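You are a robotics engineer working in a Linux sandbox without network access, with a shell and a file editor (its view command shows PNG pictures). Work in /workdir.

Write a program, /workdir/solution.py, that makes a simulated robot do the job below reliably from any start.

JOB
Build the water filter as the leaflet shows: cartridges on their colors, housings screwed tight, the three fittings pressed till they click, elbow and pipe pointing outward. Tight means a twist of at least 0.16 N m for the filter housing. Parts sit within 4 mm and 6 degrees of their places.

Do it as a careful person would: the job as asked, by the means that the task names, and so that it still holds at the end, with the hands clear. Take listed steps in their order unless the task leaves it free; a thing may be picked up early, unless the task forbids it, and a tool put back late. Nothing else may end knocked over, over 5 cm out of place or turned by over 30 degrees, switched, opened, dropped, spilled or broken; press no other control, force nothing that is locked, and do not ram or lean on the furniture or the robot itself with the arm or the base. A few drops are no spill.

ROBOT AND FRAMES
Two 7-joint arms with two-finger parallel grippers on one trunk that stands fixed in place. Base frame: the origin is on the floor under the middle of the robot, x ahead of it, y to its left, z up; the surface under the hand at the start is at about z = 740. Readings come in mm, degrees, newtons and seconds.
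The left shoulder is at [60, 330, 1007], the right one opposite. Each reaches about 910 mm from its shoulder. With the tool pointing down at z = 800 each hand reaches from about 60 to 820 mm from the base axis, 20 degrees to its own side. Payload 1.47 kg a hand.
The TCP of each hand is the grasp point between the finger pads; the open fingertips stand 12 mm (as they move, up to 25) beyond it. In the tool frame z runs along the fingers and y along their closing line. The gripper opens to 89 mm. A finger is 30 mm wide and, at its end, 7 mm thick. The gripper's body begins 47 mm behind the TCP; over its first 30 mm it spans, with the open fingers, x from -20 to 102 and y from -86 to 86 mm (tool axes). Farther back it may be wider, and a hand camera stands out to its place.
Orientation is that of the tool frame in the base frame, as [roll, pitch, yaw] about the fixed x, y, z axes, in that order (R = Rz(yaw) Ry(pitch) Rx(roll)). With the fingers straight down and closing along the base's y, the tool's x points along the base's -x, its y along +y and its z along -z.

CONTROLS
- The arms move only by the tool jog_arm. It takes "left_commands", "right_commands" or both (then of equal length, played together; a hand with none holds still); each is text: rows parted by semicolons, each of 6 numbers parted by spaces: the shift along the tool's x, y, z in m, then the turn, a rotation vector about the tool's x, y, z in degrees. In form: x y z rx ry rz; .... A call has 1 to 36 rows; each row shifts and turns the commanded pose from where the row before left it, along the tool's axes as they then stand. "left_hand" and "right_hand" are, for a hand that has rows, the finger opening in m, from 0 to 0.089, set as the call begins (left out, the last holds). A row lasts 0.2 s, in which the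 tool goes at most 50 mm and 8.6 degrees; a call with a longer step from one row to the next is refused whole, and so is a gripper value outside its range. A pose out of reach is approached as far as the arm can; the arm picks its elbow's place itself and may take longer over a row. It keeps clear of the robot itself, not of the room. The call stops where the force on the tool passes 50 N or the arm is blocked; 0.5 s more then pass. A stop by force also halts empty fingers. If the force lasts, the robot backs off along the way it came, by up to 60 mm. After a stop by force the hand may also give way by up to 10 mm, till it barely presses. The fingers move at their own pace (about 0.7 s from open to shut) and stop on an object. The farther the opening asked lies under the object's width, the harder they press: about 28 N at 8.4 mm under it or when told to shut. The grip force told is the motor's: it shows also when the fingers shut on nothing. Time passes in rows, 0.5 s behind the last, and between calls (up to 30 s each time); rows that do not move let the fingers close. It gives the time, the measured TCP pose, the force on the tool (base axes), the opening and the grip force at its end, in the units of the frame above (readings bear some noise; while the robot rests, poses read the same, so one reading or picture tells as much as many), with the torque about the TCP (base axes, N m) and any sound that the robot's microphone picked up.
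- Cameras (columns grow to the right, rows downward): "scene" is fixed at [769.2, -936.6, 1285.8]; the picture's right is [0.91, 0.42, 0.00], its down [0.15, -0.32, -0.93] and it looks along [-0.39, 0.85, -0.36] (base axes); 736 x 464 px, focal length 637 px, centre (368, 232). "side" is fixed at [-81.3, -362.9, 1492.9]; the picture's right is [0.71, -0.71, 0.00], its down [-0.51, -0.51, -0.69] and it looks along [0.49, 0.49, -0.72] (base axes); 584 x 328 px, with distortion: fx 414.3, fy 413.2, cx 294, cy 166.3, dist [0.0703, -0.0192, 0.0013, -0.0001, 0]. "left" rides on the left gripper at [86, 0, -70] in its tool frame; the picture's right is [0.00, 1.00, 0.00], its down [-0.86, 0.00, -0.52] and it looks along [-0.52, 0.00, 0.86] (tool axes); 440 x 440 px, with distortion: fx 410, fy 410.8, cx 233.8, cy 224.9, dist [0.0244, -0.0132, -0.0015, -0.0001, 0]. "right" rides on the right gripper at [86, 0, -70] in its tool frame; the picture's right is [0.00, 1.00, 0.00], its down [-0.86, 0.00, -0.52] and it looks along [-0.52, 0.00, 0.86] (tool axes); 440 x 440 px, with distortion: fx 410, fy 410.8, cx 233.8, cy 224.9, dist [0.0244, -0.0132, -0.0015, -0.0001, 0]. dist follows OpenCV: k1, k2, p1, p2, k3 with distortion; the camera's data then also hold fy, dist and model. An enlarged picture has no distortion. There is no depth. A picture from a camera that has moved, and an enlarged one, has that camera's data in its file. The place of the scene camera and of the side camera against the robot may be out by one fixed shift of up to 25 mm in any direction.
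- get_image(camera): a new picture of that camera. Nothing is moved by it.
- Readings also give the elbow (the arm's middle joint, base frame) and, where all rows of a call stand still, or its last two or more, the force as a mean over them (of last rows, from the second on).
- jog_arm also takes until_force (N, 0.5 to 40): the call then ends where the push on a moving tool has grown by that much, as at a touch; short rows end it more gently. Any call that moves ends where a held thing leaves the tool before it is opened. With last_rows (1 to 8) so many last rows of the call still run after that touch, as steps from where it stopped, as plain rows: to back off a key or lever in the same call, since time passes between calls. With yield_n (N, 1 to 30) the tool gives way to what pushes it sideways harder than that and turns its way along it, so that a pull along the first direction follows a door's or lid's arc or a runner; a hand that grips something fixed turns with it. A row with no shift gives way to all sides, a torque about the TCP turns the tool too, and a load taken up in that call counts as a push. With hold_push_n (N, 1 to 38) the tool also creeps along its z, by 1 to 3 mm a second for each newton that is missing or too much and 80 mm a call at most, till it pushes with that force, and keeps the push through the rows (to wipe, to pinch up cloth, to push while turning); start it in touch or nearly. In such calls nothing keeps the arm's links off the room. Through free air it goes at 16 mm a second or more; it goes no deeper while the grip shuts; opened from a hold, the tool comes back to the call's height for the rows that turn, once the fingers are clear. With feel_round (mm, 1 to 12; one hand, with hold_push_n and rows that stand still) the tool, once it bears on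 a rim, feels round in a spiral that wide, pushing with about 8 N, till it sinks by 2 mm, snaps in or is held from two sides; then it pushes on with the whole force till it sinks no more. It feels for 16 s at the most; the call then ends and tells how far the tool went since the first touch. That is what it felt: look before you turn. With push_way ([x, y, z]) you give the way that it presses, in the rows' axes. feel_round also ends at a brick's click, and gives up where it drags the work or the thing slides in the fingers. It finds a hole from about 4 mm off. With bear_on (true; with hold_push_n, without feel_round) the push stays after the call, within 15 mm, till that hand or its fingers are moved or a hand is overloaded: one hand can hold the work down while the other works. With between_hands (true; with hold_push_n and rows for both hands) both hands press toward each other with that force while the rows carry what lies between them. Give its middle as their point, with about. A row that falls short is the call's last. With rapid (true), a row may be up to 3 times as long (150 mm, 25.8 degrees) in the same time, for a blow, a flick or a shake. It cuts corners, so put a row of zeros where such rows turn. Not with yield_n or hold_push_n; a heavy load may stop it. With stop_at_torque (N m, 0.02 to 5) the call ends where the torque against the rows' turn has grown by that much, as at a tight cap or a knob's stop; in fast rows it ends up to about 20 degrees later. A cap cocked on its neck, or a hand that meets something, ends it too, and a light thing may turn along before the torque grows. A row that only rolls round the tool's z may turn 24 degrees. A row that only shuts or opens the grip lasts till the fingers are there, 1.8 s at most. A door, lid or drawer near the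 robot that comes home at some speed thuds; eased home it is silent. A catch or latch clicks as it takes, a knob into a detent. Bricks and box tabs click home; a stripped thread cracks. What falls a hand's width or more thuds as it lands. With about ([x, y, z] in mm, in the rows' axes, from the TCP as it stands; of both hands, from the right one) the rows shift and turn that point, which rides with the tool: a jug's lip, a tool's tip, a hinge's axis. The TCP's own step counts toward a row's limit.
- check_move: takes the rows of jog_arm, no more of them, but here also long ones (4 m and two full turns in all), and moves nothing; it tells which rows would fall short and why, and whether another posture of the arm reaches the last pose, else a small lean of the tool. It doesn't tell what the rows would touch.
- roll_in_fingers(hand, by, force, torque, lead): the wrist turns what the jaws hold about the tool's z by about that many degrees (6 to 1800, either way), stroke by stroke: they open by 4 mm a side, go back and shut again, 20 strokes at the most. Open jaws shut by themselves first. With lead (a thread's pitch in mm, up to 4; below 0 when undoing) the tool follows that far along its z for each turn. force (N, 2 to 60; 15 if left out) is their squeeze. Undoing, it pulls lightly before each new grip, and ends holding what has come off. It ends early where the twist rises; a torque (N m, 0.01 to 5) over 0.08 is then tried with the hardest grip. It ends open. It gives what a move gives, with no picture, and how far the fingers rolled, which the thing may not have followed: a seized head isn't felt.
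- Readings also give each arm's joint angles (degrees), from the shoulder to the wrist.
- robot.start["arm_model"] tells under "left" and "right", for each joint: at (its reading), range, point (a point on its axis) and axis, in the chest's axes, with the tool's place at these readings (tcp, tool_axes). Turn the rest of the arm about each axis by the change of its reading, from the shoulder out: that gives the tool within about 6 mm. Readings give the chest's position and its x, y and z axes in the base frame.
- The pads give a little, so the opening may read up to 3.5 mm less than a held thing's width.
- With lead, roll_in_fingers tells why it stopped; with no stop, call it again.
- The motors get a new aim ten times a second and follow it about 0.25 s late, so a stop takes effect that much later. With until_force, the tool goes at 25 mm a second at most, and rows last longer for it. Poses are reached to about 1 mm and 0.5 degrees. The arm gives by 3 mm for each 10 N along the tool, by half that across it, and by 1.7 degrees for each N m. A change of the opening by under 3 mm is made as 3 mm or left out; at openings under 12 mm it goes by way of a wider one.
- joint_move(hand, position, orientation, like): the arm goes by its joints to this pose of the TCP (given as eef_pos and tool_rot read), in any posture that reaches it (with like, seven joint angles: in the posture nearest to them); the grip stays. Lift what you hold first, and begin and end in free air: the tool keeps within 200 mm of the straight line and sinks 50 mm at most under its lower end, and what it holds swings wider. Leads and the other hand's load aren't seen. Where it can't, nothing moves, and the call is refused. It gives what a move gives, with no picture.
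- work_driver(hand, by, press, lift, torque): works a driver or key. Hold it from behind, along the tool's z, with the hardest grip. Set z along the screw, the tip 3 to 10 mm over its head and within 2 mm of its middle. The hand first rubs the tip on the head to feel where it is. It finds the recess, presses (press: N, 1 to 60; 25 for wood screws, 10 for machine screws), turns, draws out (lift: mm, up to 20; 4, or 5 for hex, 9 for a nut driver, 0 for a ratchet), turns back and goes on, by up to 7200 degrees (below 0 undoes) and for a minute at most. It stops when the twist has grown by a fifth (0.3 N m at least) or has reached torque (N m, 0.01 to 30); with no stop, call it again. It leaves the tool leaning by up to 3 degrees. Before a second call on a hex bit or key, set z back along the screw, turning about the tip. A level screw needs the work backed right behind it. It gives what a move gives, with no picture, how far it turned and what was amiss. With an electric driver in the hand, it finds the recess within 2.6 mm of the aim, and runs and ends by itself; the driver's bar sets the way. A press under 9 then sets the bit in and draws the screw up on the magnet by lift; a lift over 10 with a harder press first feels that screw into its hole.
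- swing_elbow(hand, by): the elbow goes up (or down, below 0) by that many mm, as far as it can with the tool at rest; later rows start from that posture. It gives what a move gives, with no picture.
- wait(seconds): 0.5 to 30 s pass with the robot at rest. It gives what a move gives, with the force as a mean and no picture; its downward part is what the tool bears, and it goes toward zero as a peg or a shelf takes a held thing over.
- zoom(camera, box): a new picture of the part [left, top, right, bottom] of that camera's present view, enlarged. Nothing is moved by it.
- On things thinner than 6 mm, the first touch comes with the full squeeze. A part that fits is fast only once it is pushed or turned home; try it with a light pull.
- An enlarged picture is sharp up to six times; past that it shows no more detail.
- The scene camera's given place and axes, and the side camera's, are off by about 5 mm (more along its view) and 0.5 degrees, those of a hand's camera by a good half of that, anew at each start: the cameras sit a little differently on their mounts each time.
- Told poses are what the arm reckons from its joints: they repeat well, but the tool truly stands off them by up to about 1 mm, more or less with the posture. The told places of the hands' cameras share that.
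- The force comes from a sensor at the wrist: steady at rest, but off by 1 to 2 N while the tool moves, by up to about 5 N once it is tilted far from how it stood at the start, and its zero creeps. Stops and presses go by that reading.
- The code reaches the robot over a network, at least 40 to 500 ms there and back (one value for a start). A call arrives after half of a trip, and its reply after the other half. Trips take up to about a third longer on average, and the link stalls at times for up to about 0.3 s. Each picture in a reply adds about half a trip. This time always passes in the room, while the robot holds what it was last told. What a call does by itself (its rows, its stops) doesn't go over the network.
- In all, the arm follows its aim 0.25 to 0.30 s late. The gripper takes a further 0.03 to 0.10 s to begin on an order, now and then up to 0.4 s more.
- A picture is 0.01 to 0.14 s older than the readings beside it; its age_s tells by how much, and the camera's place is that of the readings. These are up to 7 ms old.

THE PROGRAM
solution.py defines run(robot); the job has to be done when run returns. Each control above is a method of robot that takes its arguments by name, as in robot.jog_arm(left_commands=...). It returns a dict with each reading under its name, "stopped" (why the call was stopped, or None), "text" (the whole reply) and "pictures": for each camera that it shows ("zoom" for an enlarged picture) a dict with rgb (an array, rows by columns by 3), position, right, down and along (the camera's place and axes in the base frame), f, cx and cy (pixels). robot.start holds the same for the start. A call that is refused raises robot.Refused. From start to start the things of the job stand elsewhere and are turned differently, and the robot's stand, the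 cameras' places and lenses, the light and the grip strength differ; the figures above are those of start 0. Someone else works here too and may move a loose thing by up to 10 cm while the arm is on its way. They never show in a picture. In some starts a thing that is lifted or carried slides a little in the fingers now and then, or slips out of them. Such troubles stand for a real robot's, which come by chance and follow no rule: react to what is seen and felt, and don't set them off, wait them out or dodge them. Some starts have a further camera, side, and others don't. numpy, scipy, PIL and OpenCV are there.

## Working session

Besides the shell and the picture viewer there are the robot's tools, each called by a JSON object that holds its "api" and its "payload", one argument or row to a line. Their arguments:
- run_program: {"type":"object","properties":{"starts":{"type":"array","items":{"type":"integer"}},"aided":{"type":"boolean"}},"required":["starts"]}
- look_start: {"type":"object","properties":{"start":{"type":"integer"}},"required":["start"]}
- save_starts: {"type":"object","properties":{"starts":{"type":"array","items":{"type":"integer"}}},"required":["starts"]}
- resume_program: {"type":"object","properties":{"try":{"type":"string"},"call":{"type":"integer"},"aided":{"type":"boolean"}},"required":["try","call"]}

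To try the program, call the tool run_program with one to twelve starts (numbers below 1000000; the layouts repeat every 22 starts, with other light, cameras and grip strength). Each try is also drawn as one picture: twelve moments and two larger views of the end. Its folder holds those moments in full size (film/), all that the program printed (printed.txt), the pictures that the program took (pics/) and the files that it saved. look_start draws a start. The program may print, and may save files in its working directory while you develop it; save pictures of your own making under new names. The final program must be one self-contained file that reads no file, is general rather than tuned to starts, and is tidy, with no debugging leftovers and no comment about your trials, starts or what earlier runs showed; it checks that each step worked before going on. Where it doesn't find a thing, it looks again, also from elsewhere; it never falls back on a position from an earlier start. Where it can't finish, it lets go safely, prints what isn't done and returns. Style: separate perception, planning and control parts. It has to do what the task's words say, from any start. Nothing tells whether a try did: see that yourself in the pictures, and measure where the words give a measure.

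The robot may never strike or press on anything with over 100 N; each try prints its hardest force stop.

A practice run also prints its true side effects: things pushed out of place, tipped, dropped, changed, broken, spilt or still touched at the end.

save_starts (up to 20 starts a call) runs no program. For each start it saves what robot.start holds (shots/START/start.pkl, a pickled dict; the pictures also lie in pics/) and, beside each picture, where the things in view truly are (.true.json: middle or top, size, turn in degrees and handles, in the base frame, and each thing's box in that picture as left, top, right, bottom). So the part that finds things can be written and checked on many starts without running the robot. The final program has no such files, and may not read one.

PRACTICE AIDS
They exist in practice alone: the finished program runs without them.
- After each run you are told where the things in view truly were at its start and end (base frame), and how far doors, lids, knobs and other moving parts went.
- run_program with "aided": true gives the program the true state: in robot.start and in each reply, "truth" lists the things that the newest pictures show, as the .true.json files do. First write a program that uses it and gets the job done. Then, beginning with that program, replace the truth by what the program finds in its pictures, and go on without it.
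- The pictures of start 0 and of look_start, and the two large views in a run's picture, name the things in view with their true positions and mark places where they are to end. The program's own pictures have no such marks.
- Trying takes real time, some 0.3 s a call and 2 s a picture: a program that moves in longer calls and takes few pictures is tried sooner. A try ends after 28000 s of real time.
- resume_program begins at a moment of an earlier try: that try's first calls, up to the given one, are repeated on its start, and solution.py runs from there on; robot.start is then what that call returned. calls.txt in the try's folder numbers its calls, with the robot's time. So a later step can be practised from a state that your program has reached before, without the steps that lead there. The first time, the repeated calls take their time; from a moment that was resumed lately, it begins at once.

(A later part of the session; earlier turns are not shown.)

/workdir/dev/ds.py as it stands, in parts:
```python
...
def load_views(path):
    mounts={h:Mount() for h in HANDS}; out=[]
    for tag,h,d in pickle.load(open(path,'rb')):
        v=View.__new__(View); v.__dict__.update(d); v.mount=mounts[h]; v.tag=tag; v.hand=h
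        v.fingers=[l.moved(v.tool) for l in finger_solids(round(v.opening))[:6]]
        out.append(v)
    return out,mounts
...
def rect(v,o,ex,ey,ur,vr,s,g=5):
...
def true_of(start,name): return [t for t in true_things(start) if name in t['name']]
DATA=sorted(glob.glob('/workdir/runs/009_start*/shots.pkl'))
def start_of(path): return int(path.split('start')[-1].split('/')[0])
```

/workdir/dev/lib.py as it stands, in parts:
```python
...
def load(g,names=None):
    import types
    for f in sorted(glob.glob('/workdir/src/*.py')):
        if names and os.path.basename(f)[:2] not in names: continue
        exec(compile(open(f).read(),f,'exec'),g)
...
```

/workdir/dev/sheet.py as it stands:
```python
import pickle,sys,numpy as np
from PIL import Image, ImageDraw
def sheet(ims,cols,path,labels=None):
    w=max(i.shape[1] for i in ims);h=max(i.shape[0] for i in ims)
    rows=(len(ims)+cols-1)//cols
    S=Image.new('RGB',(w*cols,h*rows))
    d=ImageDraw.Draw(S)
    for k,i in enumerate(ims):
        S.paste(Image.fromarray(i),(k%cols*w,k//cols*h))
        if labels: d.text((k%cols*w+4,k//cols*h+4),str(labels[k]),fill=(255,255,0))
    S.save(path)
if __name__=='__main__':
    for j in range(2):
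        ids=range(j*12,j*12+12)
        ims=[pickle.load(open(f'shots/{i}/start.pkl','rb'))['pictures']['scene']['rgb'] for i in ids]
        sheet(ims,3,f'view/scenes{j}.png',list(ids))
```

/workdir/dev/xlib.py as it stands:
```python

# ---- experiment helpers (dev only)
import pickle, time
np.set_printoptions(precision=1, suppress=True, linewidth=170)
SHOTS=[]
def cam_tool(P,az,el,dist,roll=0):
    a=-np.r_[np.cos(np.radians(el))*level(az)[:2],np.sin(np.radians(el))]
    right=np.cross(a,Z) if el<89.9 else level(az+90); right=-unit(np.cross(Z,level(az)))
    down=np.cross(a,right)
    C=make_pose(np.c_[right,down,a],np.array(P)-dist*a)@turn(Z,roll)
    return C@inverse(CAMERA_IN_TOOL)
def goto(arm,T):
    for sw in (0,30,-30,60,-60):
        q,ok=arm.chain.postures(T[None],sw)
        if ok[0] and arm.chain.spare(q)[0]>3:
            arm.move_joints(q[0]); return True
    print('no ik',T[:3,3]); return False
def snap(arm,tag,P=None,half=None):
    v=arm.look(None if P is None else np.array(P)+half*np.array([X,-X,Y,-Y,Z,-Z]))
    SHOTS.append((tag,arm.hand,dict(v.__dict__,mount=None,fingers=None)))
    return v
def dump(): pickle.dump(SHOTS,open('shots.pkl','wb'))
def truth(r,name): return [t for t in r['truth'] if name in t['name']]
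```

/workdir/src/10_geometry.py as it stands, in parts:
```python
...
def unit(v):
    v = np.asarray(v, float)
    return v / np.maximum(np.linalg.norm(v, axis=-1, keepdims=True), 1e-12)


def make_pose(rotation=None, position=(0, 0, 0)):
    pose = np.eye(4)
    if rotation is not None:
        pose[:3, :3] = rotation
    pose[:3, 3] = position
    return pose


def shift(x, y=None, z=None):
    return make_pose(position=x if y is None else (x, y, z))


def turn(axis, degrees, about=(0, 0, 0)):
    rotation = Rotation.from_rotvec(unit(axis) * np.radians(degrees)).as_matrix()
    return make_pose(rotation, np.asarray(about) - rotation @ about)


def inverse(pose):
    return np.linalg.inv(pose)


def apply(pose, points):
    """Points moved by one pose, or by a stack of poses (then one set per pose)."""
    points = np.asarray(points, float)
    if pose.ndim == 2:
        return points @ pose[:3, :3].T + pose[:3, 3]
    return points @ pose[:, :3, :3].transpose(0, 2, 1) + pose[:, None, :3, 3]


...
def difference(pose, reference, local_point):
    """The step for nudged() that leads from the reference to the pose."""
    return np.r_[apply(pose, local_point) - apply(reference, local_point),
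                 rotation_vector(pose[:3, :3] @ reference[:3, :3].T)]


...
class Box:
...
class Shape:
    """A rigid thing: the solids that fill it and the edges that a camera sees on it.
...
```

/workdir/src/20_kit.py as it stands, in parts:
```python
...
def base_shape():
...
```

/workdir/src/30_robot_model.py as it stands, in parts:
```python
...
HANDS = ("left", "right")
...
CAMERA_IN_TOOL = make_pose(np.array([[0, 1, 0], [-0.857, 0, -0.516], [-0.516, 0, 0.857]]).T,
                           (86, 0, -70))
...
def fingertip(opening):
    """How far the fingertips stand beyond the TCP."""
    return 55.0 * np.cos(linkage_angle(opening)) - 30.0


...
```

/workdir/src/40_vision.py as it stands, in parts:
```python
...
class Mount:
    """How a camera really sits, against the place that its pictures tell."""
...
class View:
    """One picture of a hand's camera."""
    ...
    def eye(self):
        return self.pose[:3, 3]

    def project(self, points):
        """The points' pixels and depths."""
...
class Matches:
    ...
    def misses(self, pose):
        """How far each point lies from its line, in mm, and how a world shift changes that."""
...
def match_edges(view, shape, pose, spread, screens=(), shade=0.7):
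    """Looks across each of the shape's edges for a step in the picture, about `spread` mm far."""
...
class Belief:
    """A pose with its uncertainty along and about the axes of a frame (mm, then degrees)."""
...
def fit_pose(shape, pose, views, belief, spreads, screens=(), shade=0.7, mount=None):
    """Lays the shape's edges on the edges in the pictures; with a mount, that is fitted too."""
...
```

```bash
cd /workdir; cat > dev/t.py <<'E'
exec(open('/workdir/dev/ds.py').read())
np.set_printoptions(precision=2)
S=base_shape()
for path in DATA[:8]:
    s=start_of(path); t=true_of(s,'base')[0]
    for h in HANDS:
      line=f'{s} {h} '
      for mode in (0,1):
        vs,mounts=load_views(path)
        tv=[v for v in vs if v.tag=='turn' and v.hand==h]
        if not tv: continue
        if mode==0: line+=str(np.array([v.told[:3,3]-(v.tool@CAMERA_IN_TOOL)[:3,3] for v in tv]).round(1).tolist())
        if mode:
            for v in tv: v.told=v.tool@CAMERA_IN_TOOL
        T=shift(*t['centre'][:2],784)@turn(Z,t['yaw'])
        T=fit_pose(S,T,tv,Belief(T,(50,50,.01,0.05,0.05,20)),(5,3,2,1,.6,.4),mount=mounts[h])
        P=np.array([fit_pose(S,T,[v],Belief(T,(50,50,.01,0.01,0.01,20)),(1,.6,.4))[:2,3]-T[:2,3] for v in tv])
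        line+=f' mode{mode} rms {np.sqrt((P**2).sum(1).mean()):.2f}'
      print(line)
E
python3 dev/t.py
```

```text
44 left [[-0.8, -0.8, 1.1], [-0.4, -1.2, 1.3], [-0.5, -0.6, 0.9], [-0.5, -0.7, 1.1]] mode0 rms 0.12 mode1 rms 0.14
44 right [[0.4, -0.9, -0.7], [0.7, -0.9, -0.9], [0.5, -0.8, -0.9], [0.3, -0.9, -0.8]] mode0 rms 0.17 mode1 rms 0.24
45 left [[-0.4, -1.1, 1.3], [-0.4, -1.3, 1.2], [-0.4, -1.1, 1.0], [-0.2, -0.9, 1.4]] mode0 rms 1.00 mode1 rms 0.21
45 right [[0.5, -1.1, -0.8], [1.0, -0.7, -1.0], [0.4, -0.1, -1.1], [0.3, -0.3, -0.8]] mode0 rms 0.21 mode1 rms 0.18
47 left [[0.7, -0.6, 1.0], [0.6, -0.8, 1.0], [0.8, -0.6, 1.3], [0.7, -0.2, 1.0]] mode0 rms 0.18 mode1 rms 0.13
47 right [[0.5, 0.1, -0.4], [0.9, 0.4, -0.5], [1.0, 0.5, -0.4], [0.5, 0.5, -0.6]] mode0 rms 0.11 mode1 rms 0.08
48 left [[0.5, -0.7, 1.0], [0.6, -0.8, 0.9], [0.9, -0.3, 0.8], [0.5, -0.4, 0.8]] mode0 rms 0.17 mode1 rms 0.06
48 right 
49 left [[-1.0, -0.4, 1.2], [-0.8, -0.6, 1.2], [-0.3, -0.3, 1.3], [-0.7, -0.3, 1.1]] mode0 rms 0.09 mode1 rms 0.11
49 right [[-0.1, -1.1, -0.4], [0.2, -0.7, -0.8], [-0.2, -0.4, -0.7], [-0.2, -0.9, -0.6]] mode0 rms 0.27 mode1 rms 0.28
50 left [[0.8, -0.4, 1.3], [0.5, -0.6, 1.1], [1.3, -0.2, 1.5], [1.0, -0.2, 1.6]] mode0 rms 0.20 mode1 rms 0.08
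50 right [[1.0, 0.1, -0.7], [1.1, 0.4, -0.4], [0.7, 0.6, -1.1], [0.6, 0.7, -0.7]] mode0 rms 0.12 mode1 rms 0.12
52 left [[-0.4, -0.8, 1.1], [0.1, -1.0, 1.0], [0.2, -0.8, 1.2], [-0.2, -0.3, 1.0]] mode0 rms 0.15 mode1 rms 0.18
52 right 
53 left [[-0.7, 0.9, 1.0], [-0.5, 0.6, 1.2], [-0.0, 0.9, 1.1], [-0.6, 1.0, 1.1]] mode0 rms 0.12 mode1 rms 0.07
53 right [[-0.9, -0.1, -0.6], [-0.8, 0.1, -0.6], [-0.9, 0.4, -0.6], [-1.1, 0.3, -0.8]] mode0 rms 0.24 mode1 rms 0.14
```

```bash
cd /workdir; cat > dev/t.py <<'E'
exec(open('/workdir/dev/ds.py').read())
np.set_printoptions(precision=1)
seen={}
for i in range(40):
    s=pickle.load(open(f'shots/{i}/start.pkl','rb'))
    for h in HANDS:
        p=s['pictures'][h]
        tool=make_pose(Rotation.from_euler('xyz',s[h+'_tool_rot'],degrees=True).as_matrix(),s[h+'_eef_pos'])
        v=View(p,Mount(),tool,89); d=difference(inverse(tool)@v.told,CAMERA_IN_TOOL,np.zeros(3))
        seen.setdefault((p['rgb'].shape,p['f'],p['cx'],p['cy'],tuple(p['dist'])),[]).append(np.r_[d[:3],np.degrees(d[3:])])
for k,v in seen.items(): print(k,len(v),np.abs(v).max(0),np.mean(v,0).round(2).tolist())
vs,_=load_views('runs/006_start7/shots.pkl')
for v in vs[:12]:
    d=difference(inverse(v.tool)@v.told,CAMERA_IN_TOOL,np.zeros(3)); print(v.tag,v.focal,v.centre,v.size,d[:3],np.degrees(d[3:]))
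E
python3 dev/t.py
```

```text
((440, 440, 3), 410.0, 233.8, 224.9, (np.float64(0.0244), np.float64(-0.0132), np.float64(-0.0015), np.float64(-0.0001), np.float64(0.0))) 80 [1.5 1.3 1.4 0.2 0.3 0.2] [0.16, 0.16, -0.12, 0.01, -0.08, -0.0]
base [410.  410.8] [233.3 224.4] [440 440] [-0.   1.2  0.5] [ 0.  -0.1  0.1]
basez [891.7 891.7] [410.5 224.3] [440 440] [-0.   1.2  0.5] [ 0.  -0.1  0.1]
basez [891.7 891.7] [ 31.8 224.3] [440 440] [-0.   1.2  0.5] [ 0.  -0.1  0.1]
base [410.  410.8] [233.3 224.4] [440 440] [-0.6  0.4  0.6] [-0.  -0.1  0.1]
basez [956.2 956.2] [322.4 407.6] [440 440] [-0.6  0.4  0.6] [-0.  -0.1  0.1]
basez [1050.7 1050.7] [109.1  50.7] [440 440] [-0.6  0.4  0.6] [-0.  -0.1  0.1]
base [410.  410.8] [233.3 224.4] [440 440] [-0.5 -0.4  0.9] [-0.  -0.1  0. ]
basez [946. 946.] [121.2 412.4] [440 440] [-0.5 -0.4  1. ] [-0.  -0.1  0. ]
basez [1056.9 1056.9] [333.2  63.7] [440 440] [-0.5 -0.4  0.9] [-0.  -0.1  0. ]
base [410.  410.8] [233.3 224.4] [440 440] [ 0.2 -0.8  0.6] [-0.  -0.1  0. ]
basez [967.5 967.5] [ 36.7 161.4] [440 440] [ 0.2 -0.8  0.6] [-0.  -0.1  0. ]
basez [919.5 919.5] [412.1 295.8] [440 440] [ 0.1 -0.8  0.7] [-0.  -0.1  0. ]
```

```bash
cd /workdir; python3 - <<'E'
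import re
p='dev/ds.py'; s=open(p).read()
s=s.replace("v.tag=tag; v.hand=h\n","v.tag=tag; v.hand=h; v.told=v.tool@CAMERA_IN_TOOL\n"); open(p,'w').write(s)
E
cat > dev/t_cal.py <<'E'
exec(open('/workdir/dev/ds.py').read())
np.set_printoptions(precision=2)
S=base_shape(); res={}; D=[]
for path in DATA:
    s=start_of(path); vs,mounts=load_views(path); t=true_of(s,'base')[0]
    for h in HANDS:
        tv=[v for v in vs if v.tag=='turn' and v.hand==h]
        if not tv: continue
        tv+=[v for v in vs if v.tag=='survey' and v.hand==h]
        T=shift(*t['centre'][:2],784)@turn(Z,t['yaw'])
        T=fit_pose(S,T,tv,Belief(T,(50,50,5,0.05,0.05,20)),(5,5,3,3,2,1,.6,.4),mount=mounts[h])
        z=T[2,3]
        T[2,3]=784
        T=fit_pose(S,T,tv,Belief(T,(50,50,0.01,0.05,0.05,20)),(2,1,.6,.4),mount=mounts[h])
        d=difference(mounts[h].correction,np.eye(4),np.zeros(3)); D.append(np.r_[d[:3],np.degrees(d[3:]),z-784])
        res[s,h]=mounts[h].correction
print(np.mean(D,0),np.std(D,0))
pickle.dump(res,open('dev/mounts.pkl','wb'))
E
python3 dev/t_cal.py
cat > dev/t_fing.py <<'E'
exec(open('/workdir/dev/ds.py').read())
np.set_printoptions(precision=2)
M=pickle.load(open('dev/mounts.pkl','rb'))
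def lines(p,o):
    g,t=o/2,fingertip(o); a,dl,eps,b,th=p
    return [((-a,g+dl,t-5),(-a,g+dl,t-22),-X),((-a+4,g+dl,t-eps),(a-4,g+dl,t-eps),Z),((b,g+2.8,t),(b,g+6.3,t),Z),((b,g+th,t-3),(b,g+th,t-16),Y)]
def shape(p,o,k=None,sides=(1,-1)):
    sh=Shape(1.0)
    for j,(s0,s1,f) in enumerate(lines(p,o)):
        if k is None or j==k:
            for sd in sides: m=np.array([1,sd,1]); sh.line(m*s0,m*s1,m*f)
    return sh
p=np.array([14.3,0,0.8,14.3,7])
V=[]
for path in DATA:
    s=start_of(path); vs,mounts=load_views(path)
    for h in HANDS:
        if (s,h) in M:
            mounts[h].correction=M[s,h]
            for v in vs:
                if v.hand==h: v.fingers=[]; v.s=s; V.append(v)
from scipy.optimize import least_squares
for it,sp in enumerate((1.0,.7,.6)):
    obs=[]
    for v in V:
        if v.tag=='turn': continue
        for k in range(4):
            for sd in (1,-1):
                m=match_edges(v,shape(p,v.opening,k,(sd,)),v.tool,sp,shade=1)
                if m and np.median(m.strength)>.8: obs.append((v,k,sd,m))
    def res(q):
        out=[]
        for v,k,sd,m in obs:
            d=(np.mean(lines(q,v.opening)[k][:2],0)-np.mean(lines(p,v.opening)[k][:2],0))*[1,sd,1]
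            out.append(np.median(m.misses(v.tool@shift(d))[0]))
        return np.array(out)
    r=least_squares(res,p,loss='soft_l1',f_scale=.3); e=res(r.x); p=r.x; print(p,e.std())
for o in (89,60,30):
    print(o,[ (round(np.mean(x),2),round(np.std(x),2)) for k in range(4) for sd in (1,-1) for x in [[ee for ee,(v,kk,s2,m) in zip(e,obs) if kk==k and s2==sd and abs(v.opening-o)<2] or [0]]])
E
python3 dev/t_fing.py | sed 's/np.float64//g'
```

```text
[-0.1  -0.21  0.52 -0.1   0.01  0.03  0.51] [1.46 2.07 2.59 0.22 0.13 0.13 1.03]
[14.44  0.05  1.48 16.12  6.68] 0.2830719373859534
[14.45  0.05  1.48 16.16  6.66] 0.28341452965844427
[14.45  0.05  1.48 16.17  6.66] 0.2832575422771735
89 [((-0.02), (0.21)), ((-0.06), (0.3)), ((0.01), (0.38)), ((0.04), (0.3)), ((0.0), (0.0)), ((0.0), (0.0)), ((-0.03), (0.09)), ((-0.07), (0.31))]
60 [((-0.08), (0.21)), ((0.01), (0.27)), ((0.1), (0.28)), ((-0.04), (0.23)), ((0.0), (0.0)), ((0.0), (0.0)), ((-0.08), (0.19)), ((0.04), (0.29))]
30 [((-0.01), (0.25)), ((-0.05), (0.24)), ((0.01), (0.24)), ((0.06), (0.2)), ((0.0), (0.0)), ((0.0), (0.0)), ((0.03), (0.21)), ((-0.07), (0.25))]
```

```bash
cd /workdir; sed -i 's/sh=Shape(1.0)/sh=Shape(0.7)/' dev/t_fing.py; cat >> dev/t_fing.py <<'E'
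for tags,opn in (('survey',89),('fingers',60)):
  E_=[]
  for (s,h),Mt in M.items():
    vs=[v for v in V if v.s==s and v.hand==h and v.tag==tags and abs(v.opening-opn)<2]
    m=Mount(); import copy
    vv=[]
    for v in vs:
        w=copy.copy(v); w.mount=m; w.told=CAMERA_IN_TOOL; vv.append(w)
    fit_pose(shape(p,np.mean([v.opening for v in vs])),np.eye(4),vv,Belief(np.eye(4),(.01,.01,.01,.01,.01,.01)),(4,3,2,1,.5,.3),mount=m,shade=1)
    e=[]
    for P in ((0,0,20),(0,0,70),(0,0,130),(-180,0,370)):
        c=apply(inverse(CAMERA_IN_TOOL@Mt),np.array(P,float)); e.append(apply(CAMERA_IN_TOOL@m.correction,c)-P)
    E_.append(e)
  print(tags,'mean',np.mean(E_,0).round(2).tolist(),'\n std',np.std(E_,0).round(2).tolist(),'\n max',np.abs(E_).max(0).round(2).tolist())
E
python3 dev/t_fing.py | sed 's/np.float64//g'
```

```text
[14.45  0.05  1.48 13.68  8.13] 0.3867026302136631
[14.45  0.05  1.48 13.64  8.13] 0.37989304455143885
[14.45  0.05  1.48 13.64  8.13] 0.37747914843953373
89 [((-0.02), (0.21)), ((-0.06), (0.3)), ((0.01), (0.38)), ((0.04), (0.3)), ((-0.17), (0.42)), ((0.07), (0.5)), ((0.22), (0.1)), ((-0.35), (0.25))]
60 [((-0.08), (0.21)), ((0.01), (0.27)), ((0.1), (0.27)), ((-0.04), (0.23)), ((0.03), (0.42)), ((-0.04), (0.48)), ((-0.2), (0.21)), ((0.16), (0.32))]
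30 [((-0.01), (0.24)), ((-0.05), (0.24)), ((0.01), (0.24)), ((0.06), (0.2)), ((0.07), (0.39)), ((-0.07), (0.44)), ((-0.63), (0.22)), ((0.57), (0.29))]
numpy/_core/fromnumeric.py:3860: RuntimeWarning: Mean of empty slice.
  return _methods._mean(a, axis=axis, dtype=dtype,
numpy/_core/_methods.py:144: RuntimeWarning: invalid value encountered in scalar divide
  ret = ret.dtype.type(ret / rcount)
Traceback (most recent call last):
  File "/workdir/dev/t_fing.py", line 48, in <module>
    fit_pose(shape(p,np.mean([v.opening for v in vs])),np.eye(4),vv,Belief(np.eye(4),(.01,.01,.01,.01,.01,.01)),(4,3,2,1,.5,.3),mount=m,shade=1)
    ~~~~~~~~^^^^^^^^^^^^^^^^^^^^^^^^^^^^^^^^^^^^^^^^^^^^^^^^^^^^^^^^^^^^^^^^^^^^^^^^^^^^^^^^^^^^^^^^^^^^^^^^^^^^^^^^^^^^^^^^^^^^^^^^^^^^^^^^^^^^
  File "/workdir/src/40_vision.py", line 147, in fit_pose
    pivot, normal, pull = apply(pose, middle), np.eye(12), np.zeros(12)
                          ~~~~~^^^^^^^^^^^^^^
  File "/workdir/src/10_geometry.py", line 39, in apply
    return points @ pose[:3, :3].T + pose[:3, 3]
           ~~~~~~~^~~~~~~~~~~~~~~~
ValueError: matmul: Input operand 0 does not have enough dimensions (has 0, gufunc core with signature (n?,k),(k,m?)->(n?,m?) requires 1)
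```

```bash
cd /workdir; python3 - <<'E'
p='dev/t_fing.py'; s=open(p).read()
s=s.replace("a,dl,eps,b,th=p","a,dl,eps,b,th,b2=p").replace("((b,g+2.8,t),(b,g+6.3,t),Z)","((b2,g+2.8,t),(b2,g+6.0,t),Z)").replace("p=np.array([14.3,0,0.8,14.3,7])","p=np.array([14.45,0,1.5,16.1,6.7,13.6])").replace("sh=Shape(0.7)","sh=Shape(0.7); sh.solids=[Box((-1,-1,-1),(1,1,1))]")
open(p,'w').write(s)
E
python3 dev/t_fing.py 2>&1| sed 's/np.float64//g'
```

```text
[14.44  0.05  1.48 16.09  6.68 13.55] 0.34125131539285275
[14.45  0.05  1.48 16.11  6.68 13.55] 0.3356728448328987
[14.45  0.05  1.48 16.11  6.68 13.55] 0.33471555071333664
89 [((-0.02), (0.21)), ((-0.06), (0.3)), ((0.01), (0.38)), ((0.04), (0.3)), ((-0.1), (0.42)), ((0.03), (0.48)), ((-0.06), (0.13)), ((-0.09), (0.31))]
60 [((-0.08), (0.21)), ((0.01), (0.27)), ((0.1), (0.27)), ((-0.04), (0.23)), ((0.1), (0.41)), ((-0.11), (0.47)), ((-0.07), (0.19)), ((0.03), (0.29))]
30 [((-0.01), (0.24)), ((-0.05), (0.24)), ((0.01), (0.24)), ((0.06), (0.2)), ((0.13), (0.4)), ((-0.13), (0.44)), ((0.03), (0.21)), ((-0.07), (0.26))]
survey mean [[0.01, 0.02, 0.07], [0.1, -0.01, 0.07], [0.22, -0.06, 0.07], [0.68, -0.18, 0.42]] 
 std [[0.24, 0.2, 0.53], [0.28, 0.17, 0.53], [0.42, 0.18, 0.53], [1.14, 0.69, 0.58]] 
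 max [[0.66, 0.46, 1.25], [0.59, 0.37, 1.25], [0.96, 0.34, 1.24], [3.24, 1.36, 1.81]]
fingers mean [[0.34, 0.14, -0.55], [0.43, 0.13, -0.55], [0.53, 0.11, -0.55], [0.97, 0.09, -0.23]] 
 std [[0.91, 0.51, 1.72], [0.9, 0.51, 1.72], [0.94, 0.52, 1.72], [1.4, 0.95, 1.79]] 
 max [[4.33, 2.28, 8.15], [4.39, 2.26, 8.15], [4.45, 2.23, 8.15], [4.72, 2.55, 7.94]]
```

```bash
cd /workdir
cat > dev/t.py <<'E'
exec(open('/workdir/dev/ds.py').read())
M=pickle.load(open('dev/mounts.pkl','rb'))
ims=[]
for s in (44,58):
    vs,mounts=load_views(f'runs/009_start{s}/shots.pkl')
    for h in HANDS: mounts[h].correction=M[s,h]
    t=true_of(s,'leaflet')[0]; T=shift(*t['centre'][:2],740)@turn(Z,t['yaw'])
    for v in [v for v in vs if v.tag=='survey' and v.eye[0]>500][1:]:
        im=cv2.resize((255*(v.rgb/255.)**0.7).astype('u1'),None,fx=1.5,fy=1.5,interpolation=cv2.INTER_CUBIC)
        def L(a,b,c):
            for p in np.linspace(a,b,25):
                u=(v.project(apply(T,p))[0]+.5)*1.5-.5; cv2.circle(im,tuple(int(round(x)) for x in u),1,c,-1)
        for x in (-210,210):
            L((x,-96,3),(x,44,265),(255,0,255)); L((x,-96,3),(x,96,3),(0,255,255))
        L((-210,-96,3),(210,-96,3),(255,0,255)); L((-210,96,3),(210,96,3),(0,255,255))
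        ims.append(im[:480])
sheet(ims,3,'view/a.png')
E
python3 dev/t.py
```

```text
(no output)
```

View /workdir/view/a.png

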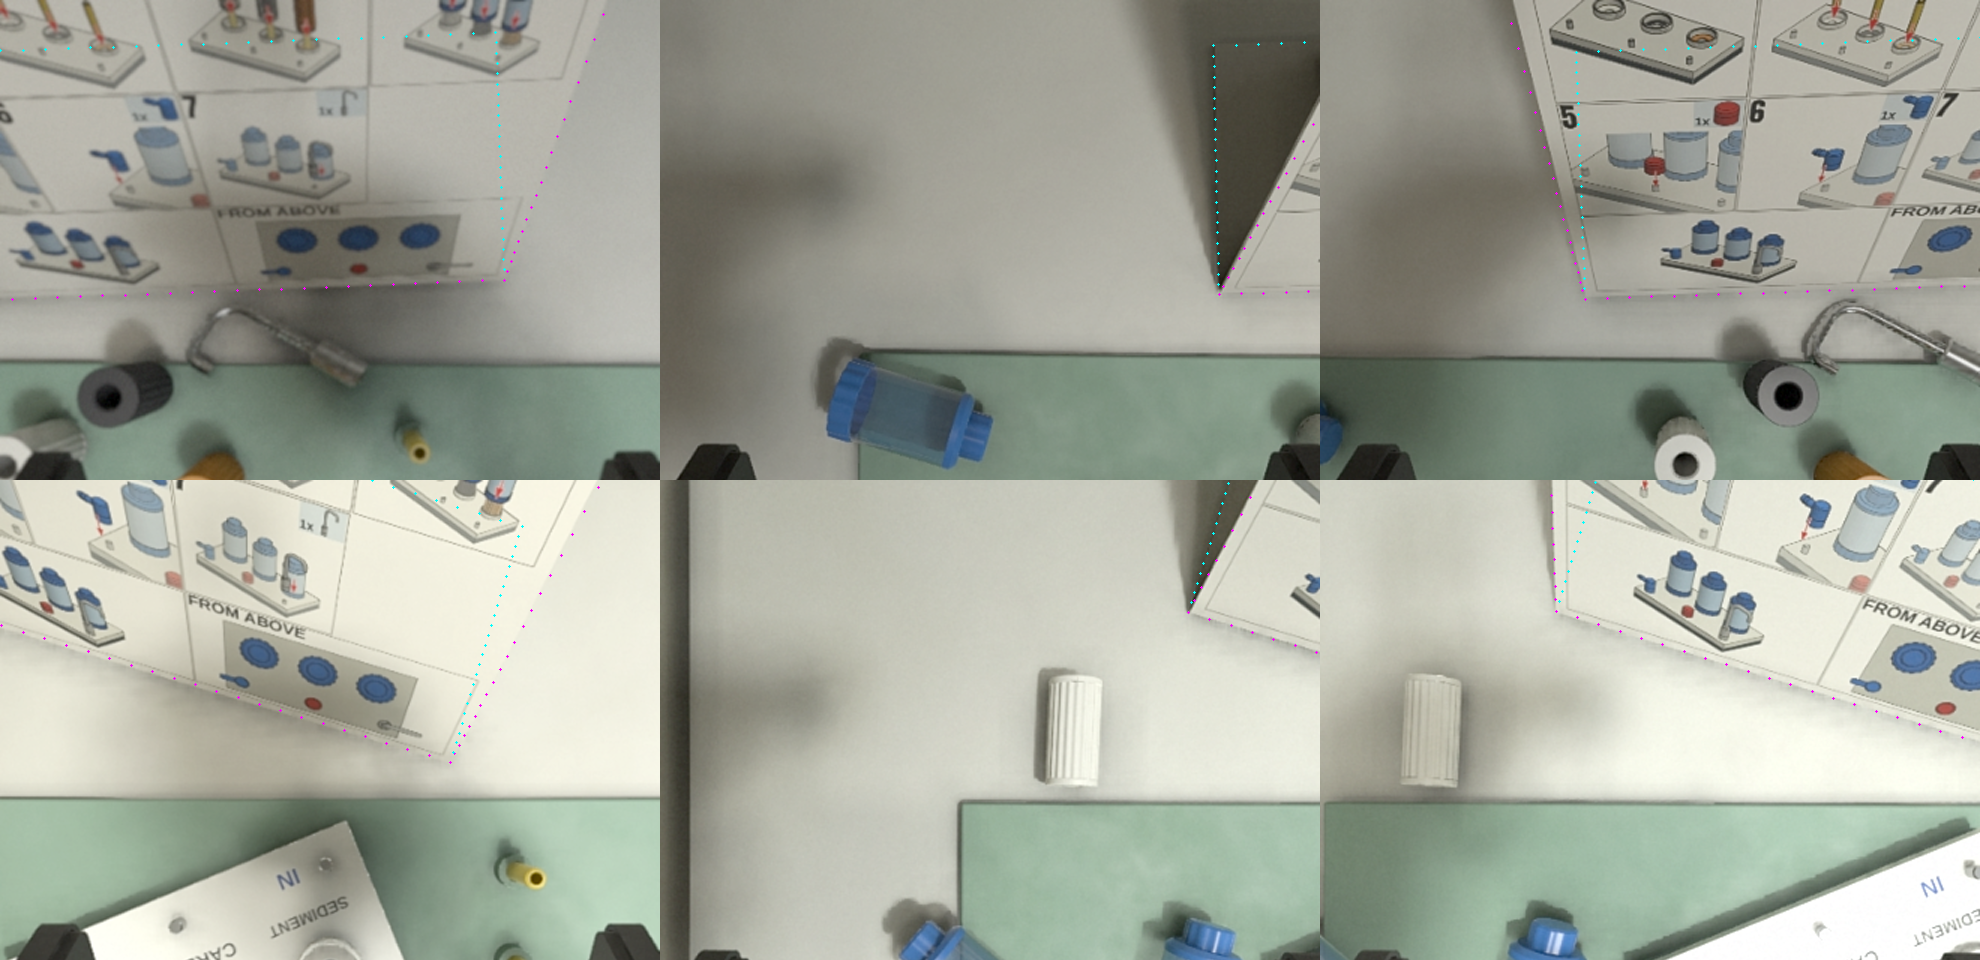

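```bash
cd /workdir; cat > dev/t.py <<'E'
exec(open('/workdir/dev/ds.py').read())
M=pickle.load(open('dev/mounts.pkl','rb'))
ims=[]
for s,k in ((44,2),(45,2),(54,1)):
    vs,mounts=load_views(f'runs/009_start{s}/shots.pkl')
    for h in HANDS: mounts[h].correction=M[s,h]
    t=true_of(s,'leaflet')[0]; T=shift(*t['centre'][:2],740)@turn(Z,t['yaw'])
    v=[v for v in vs if v.tag=='survey' and v.eye[0]>500][1]
    up=unit([0,140,262])
    ims.append(rect(v,apply(T,[0,-96,3]),T[:3,0],-T[:3,:3]@up,(-225,225),(-200,10),2.6,10))
sheet(ims[:2],1,'view/a.png')
E
python3 dev/t.py
```

```text
(no output)
```

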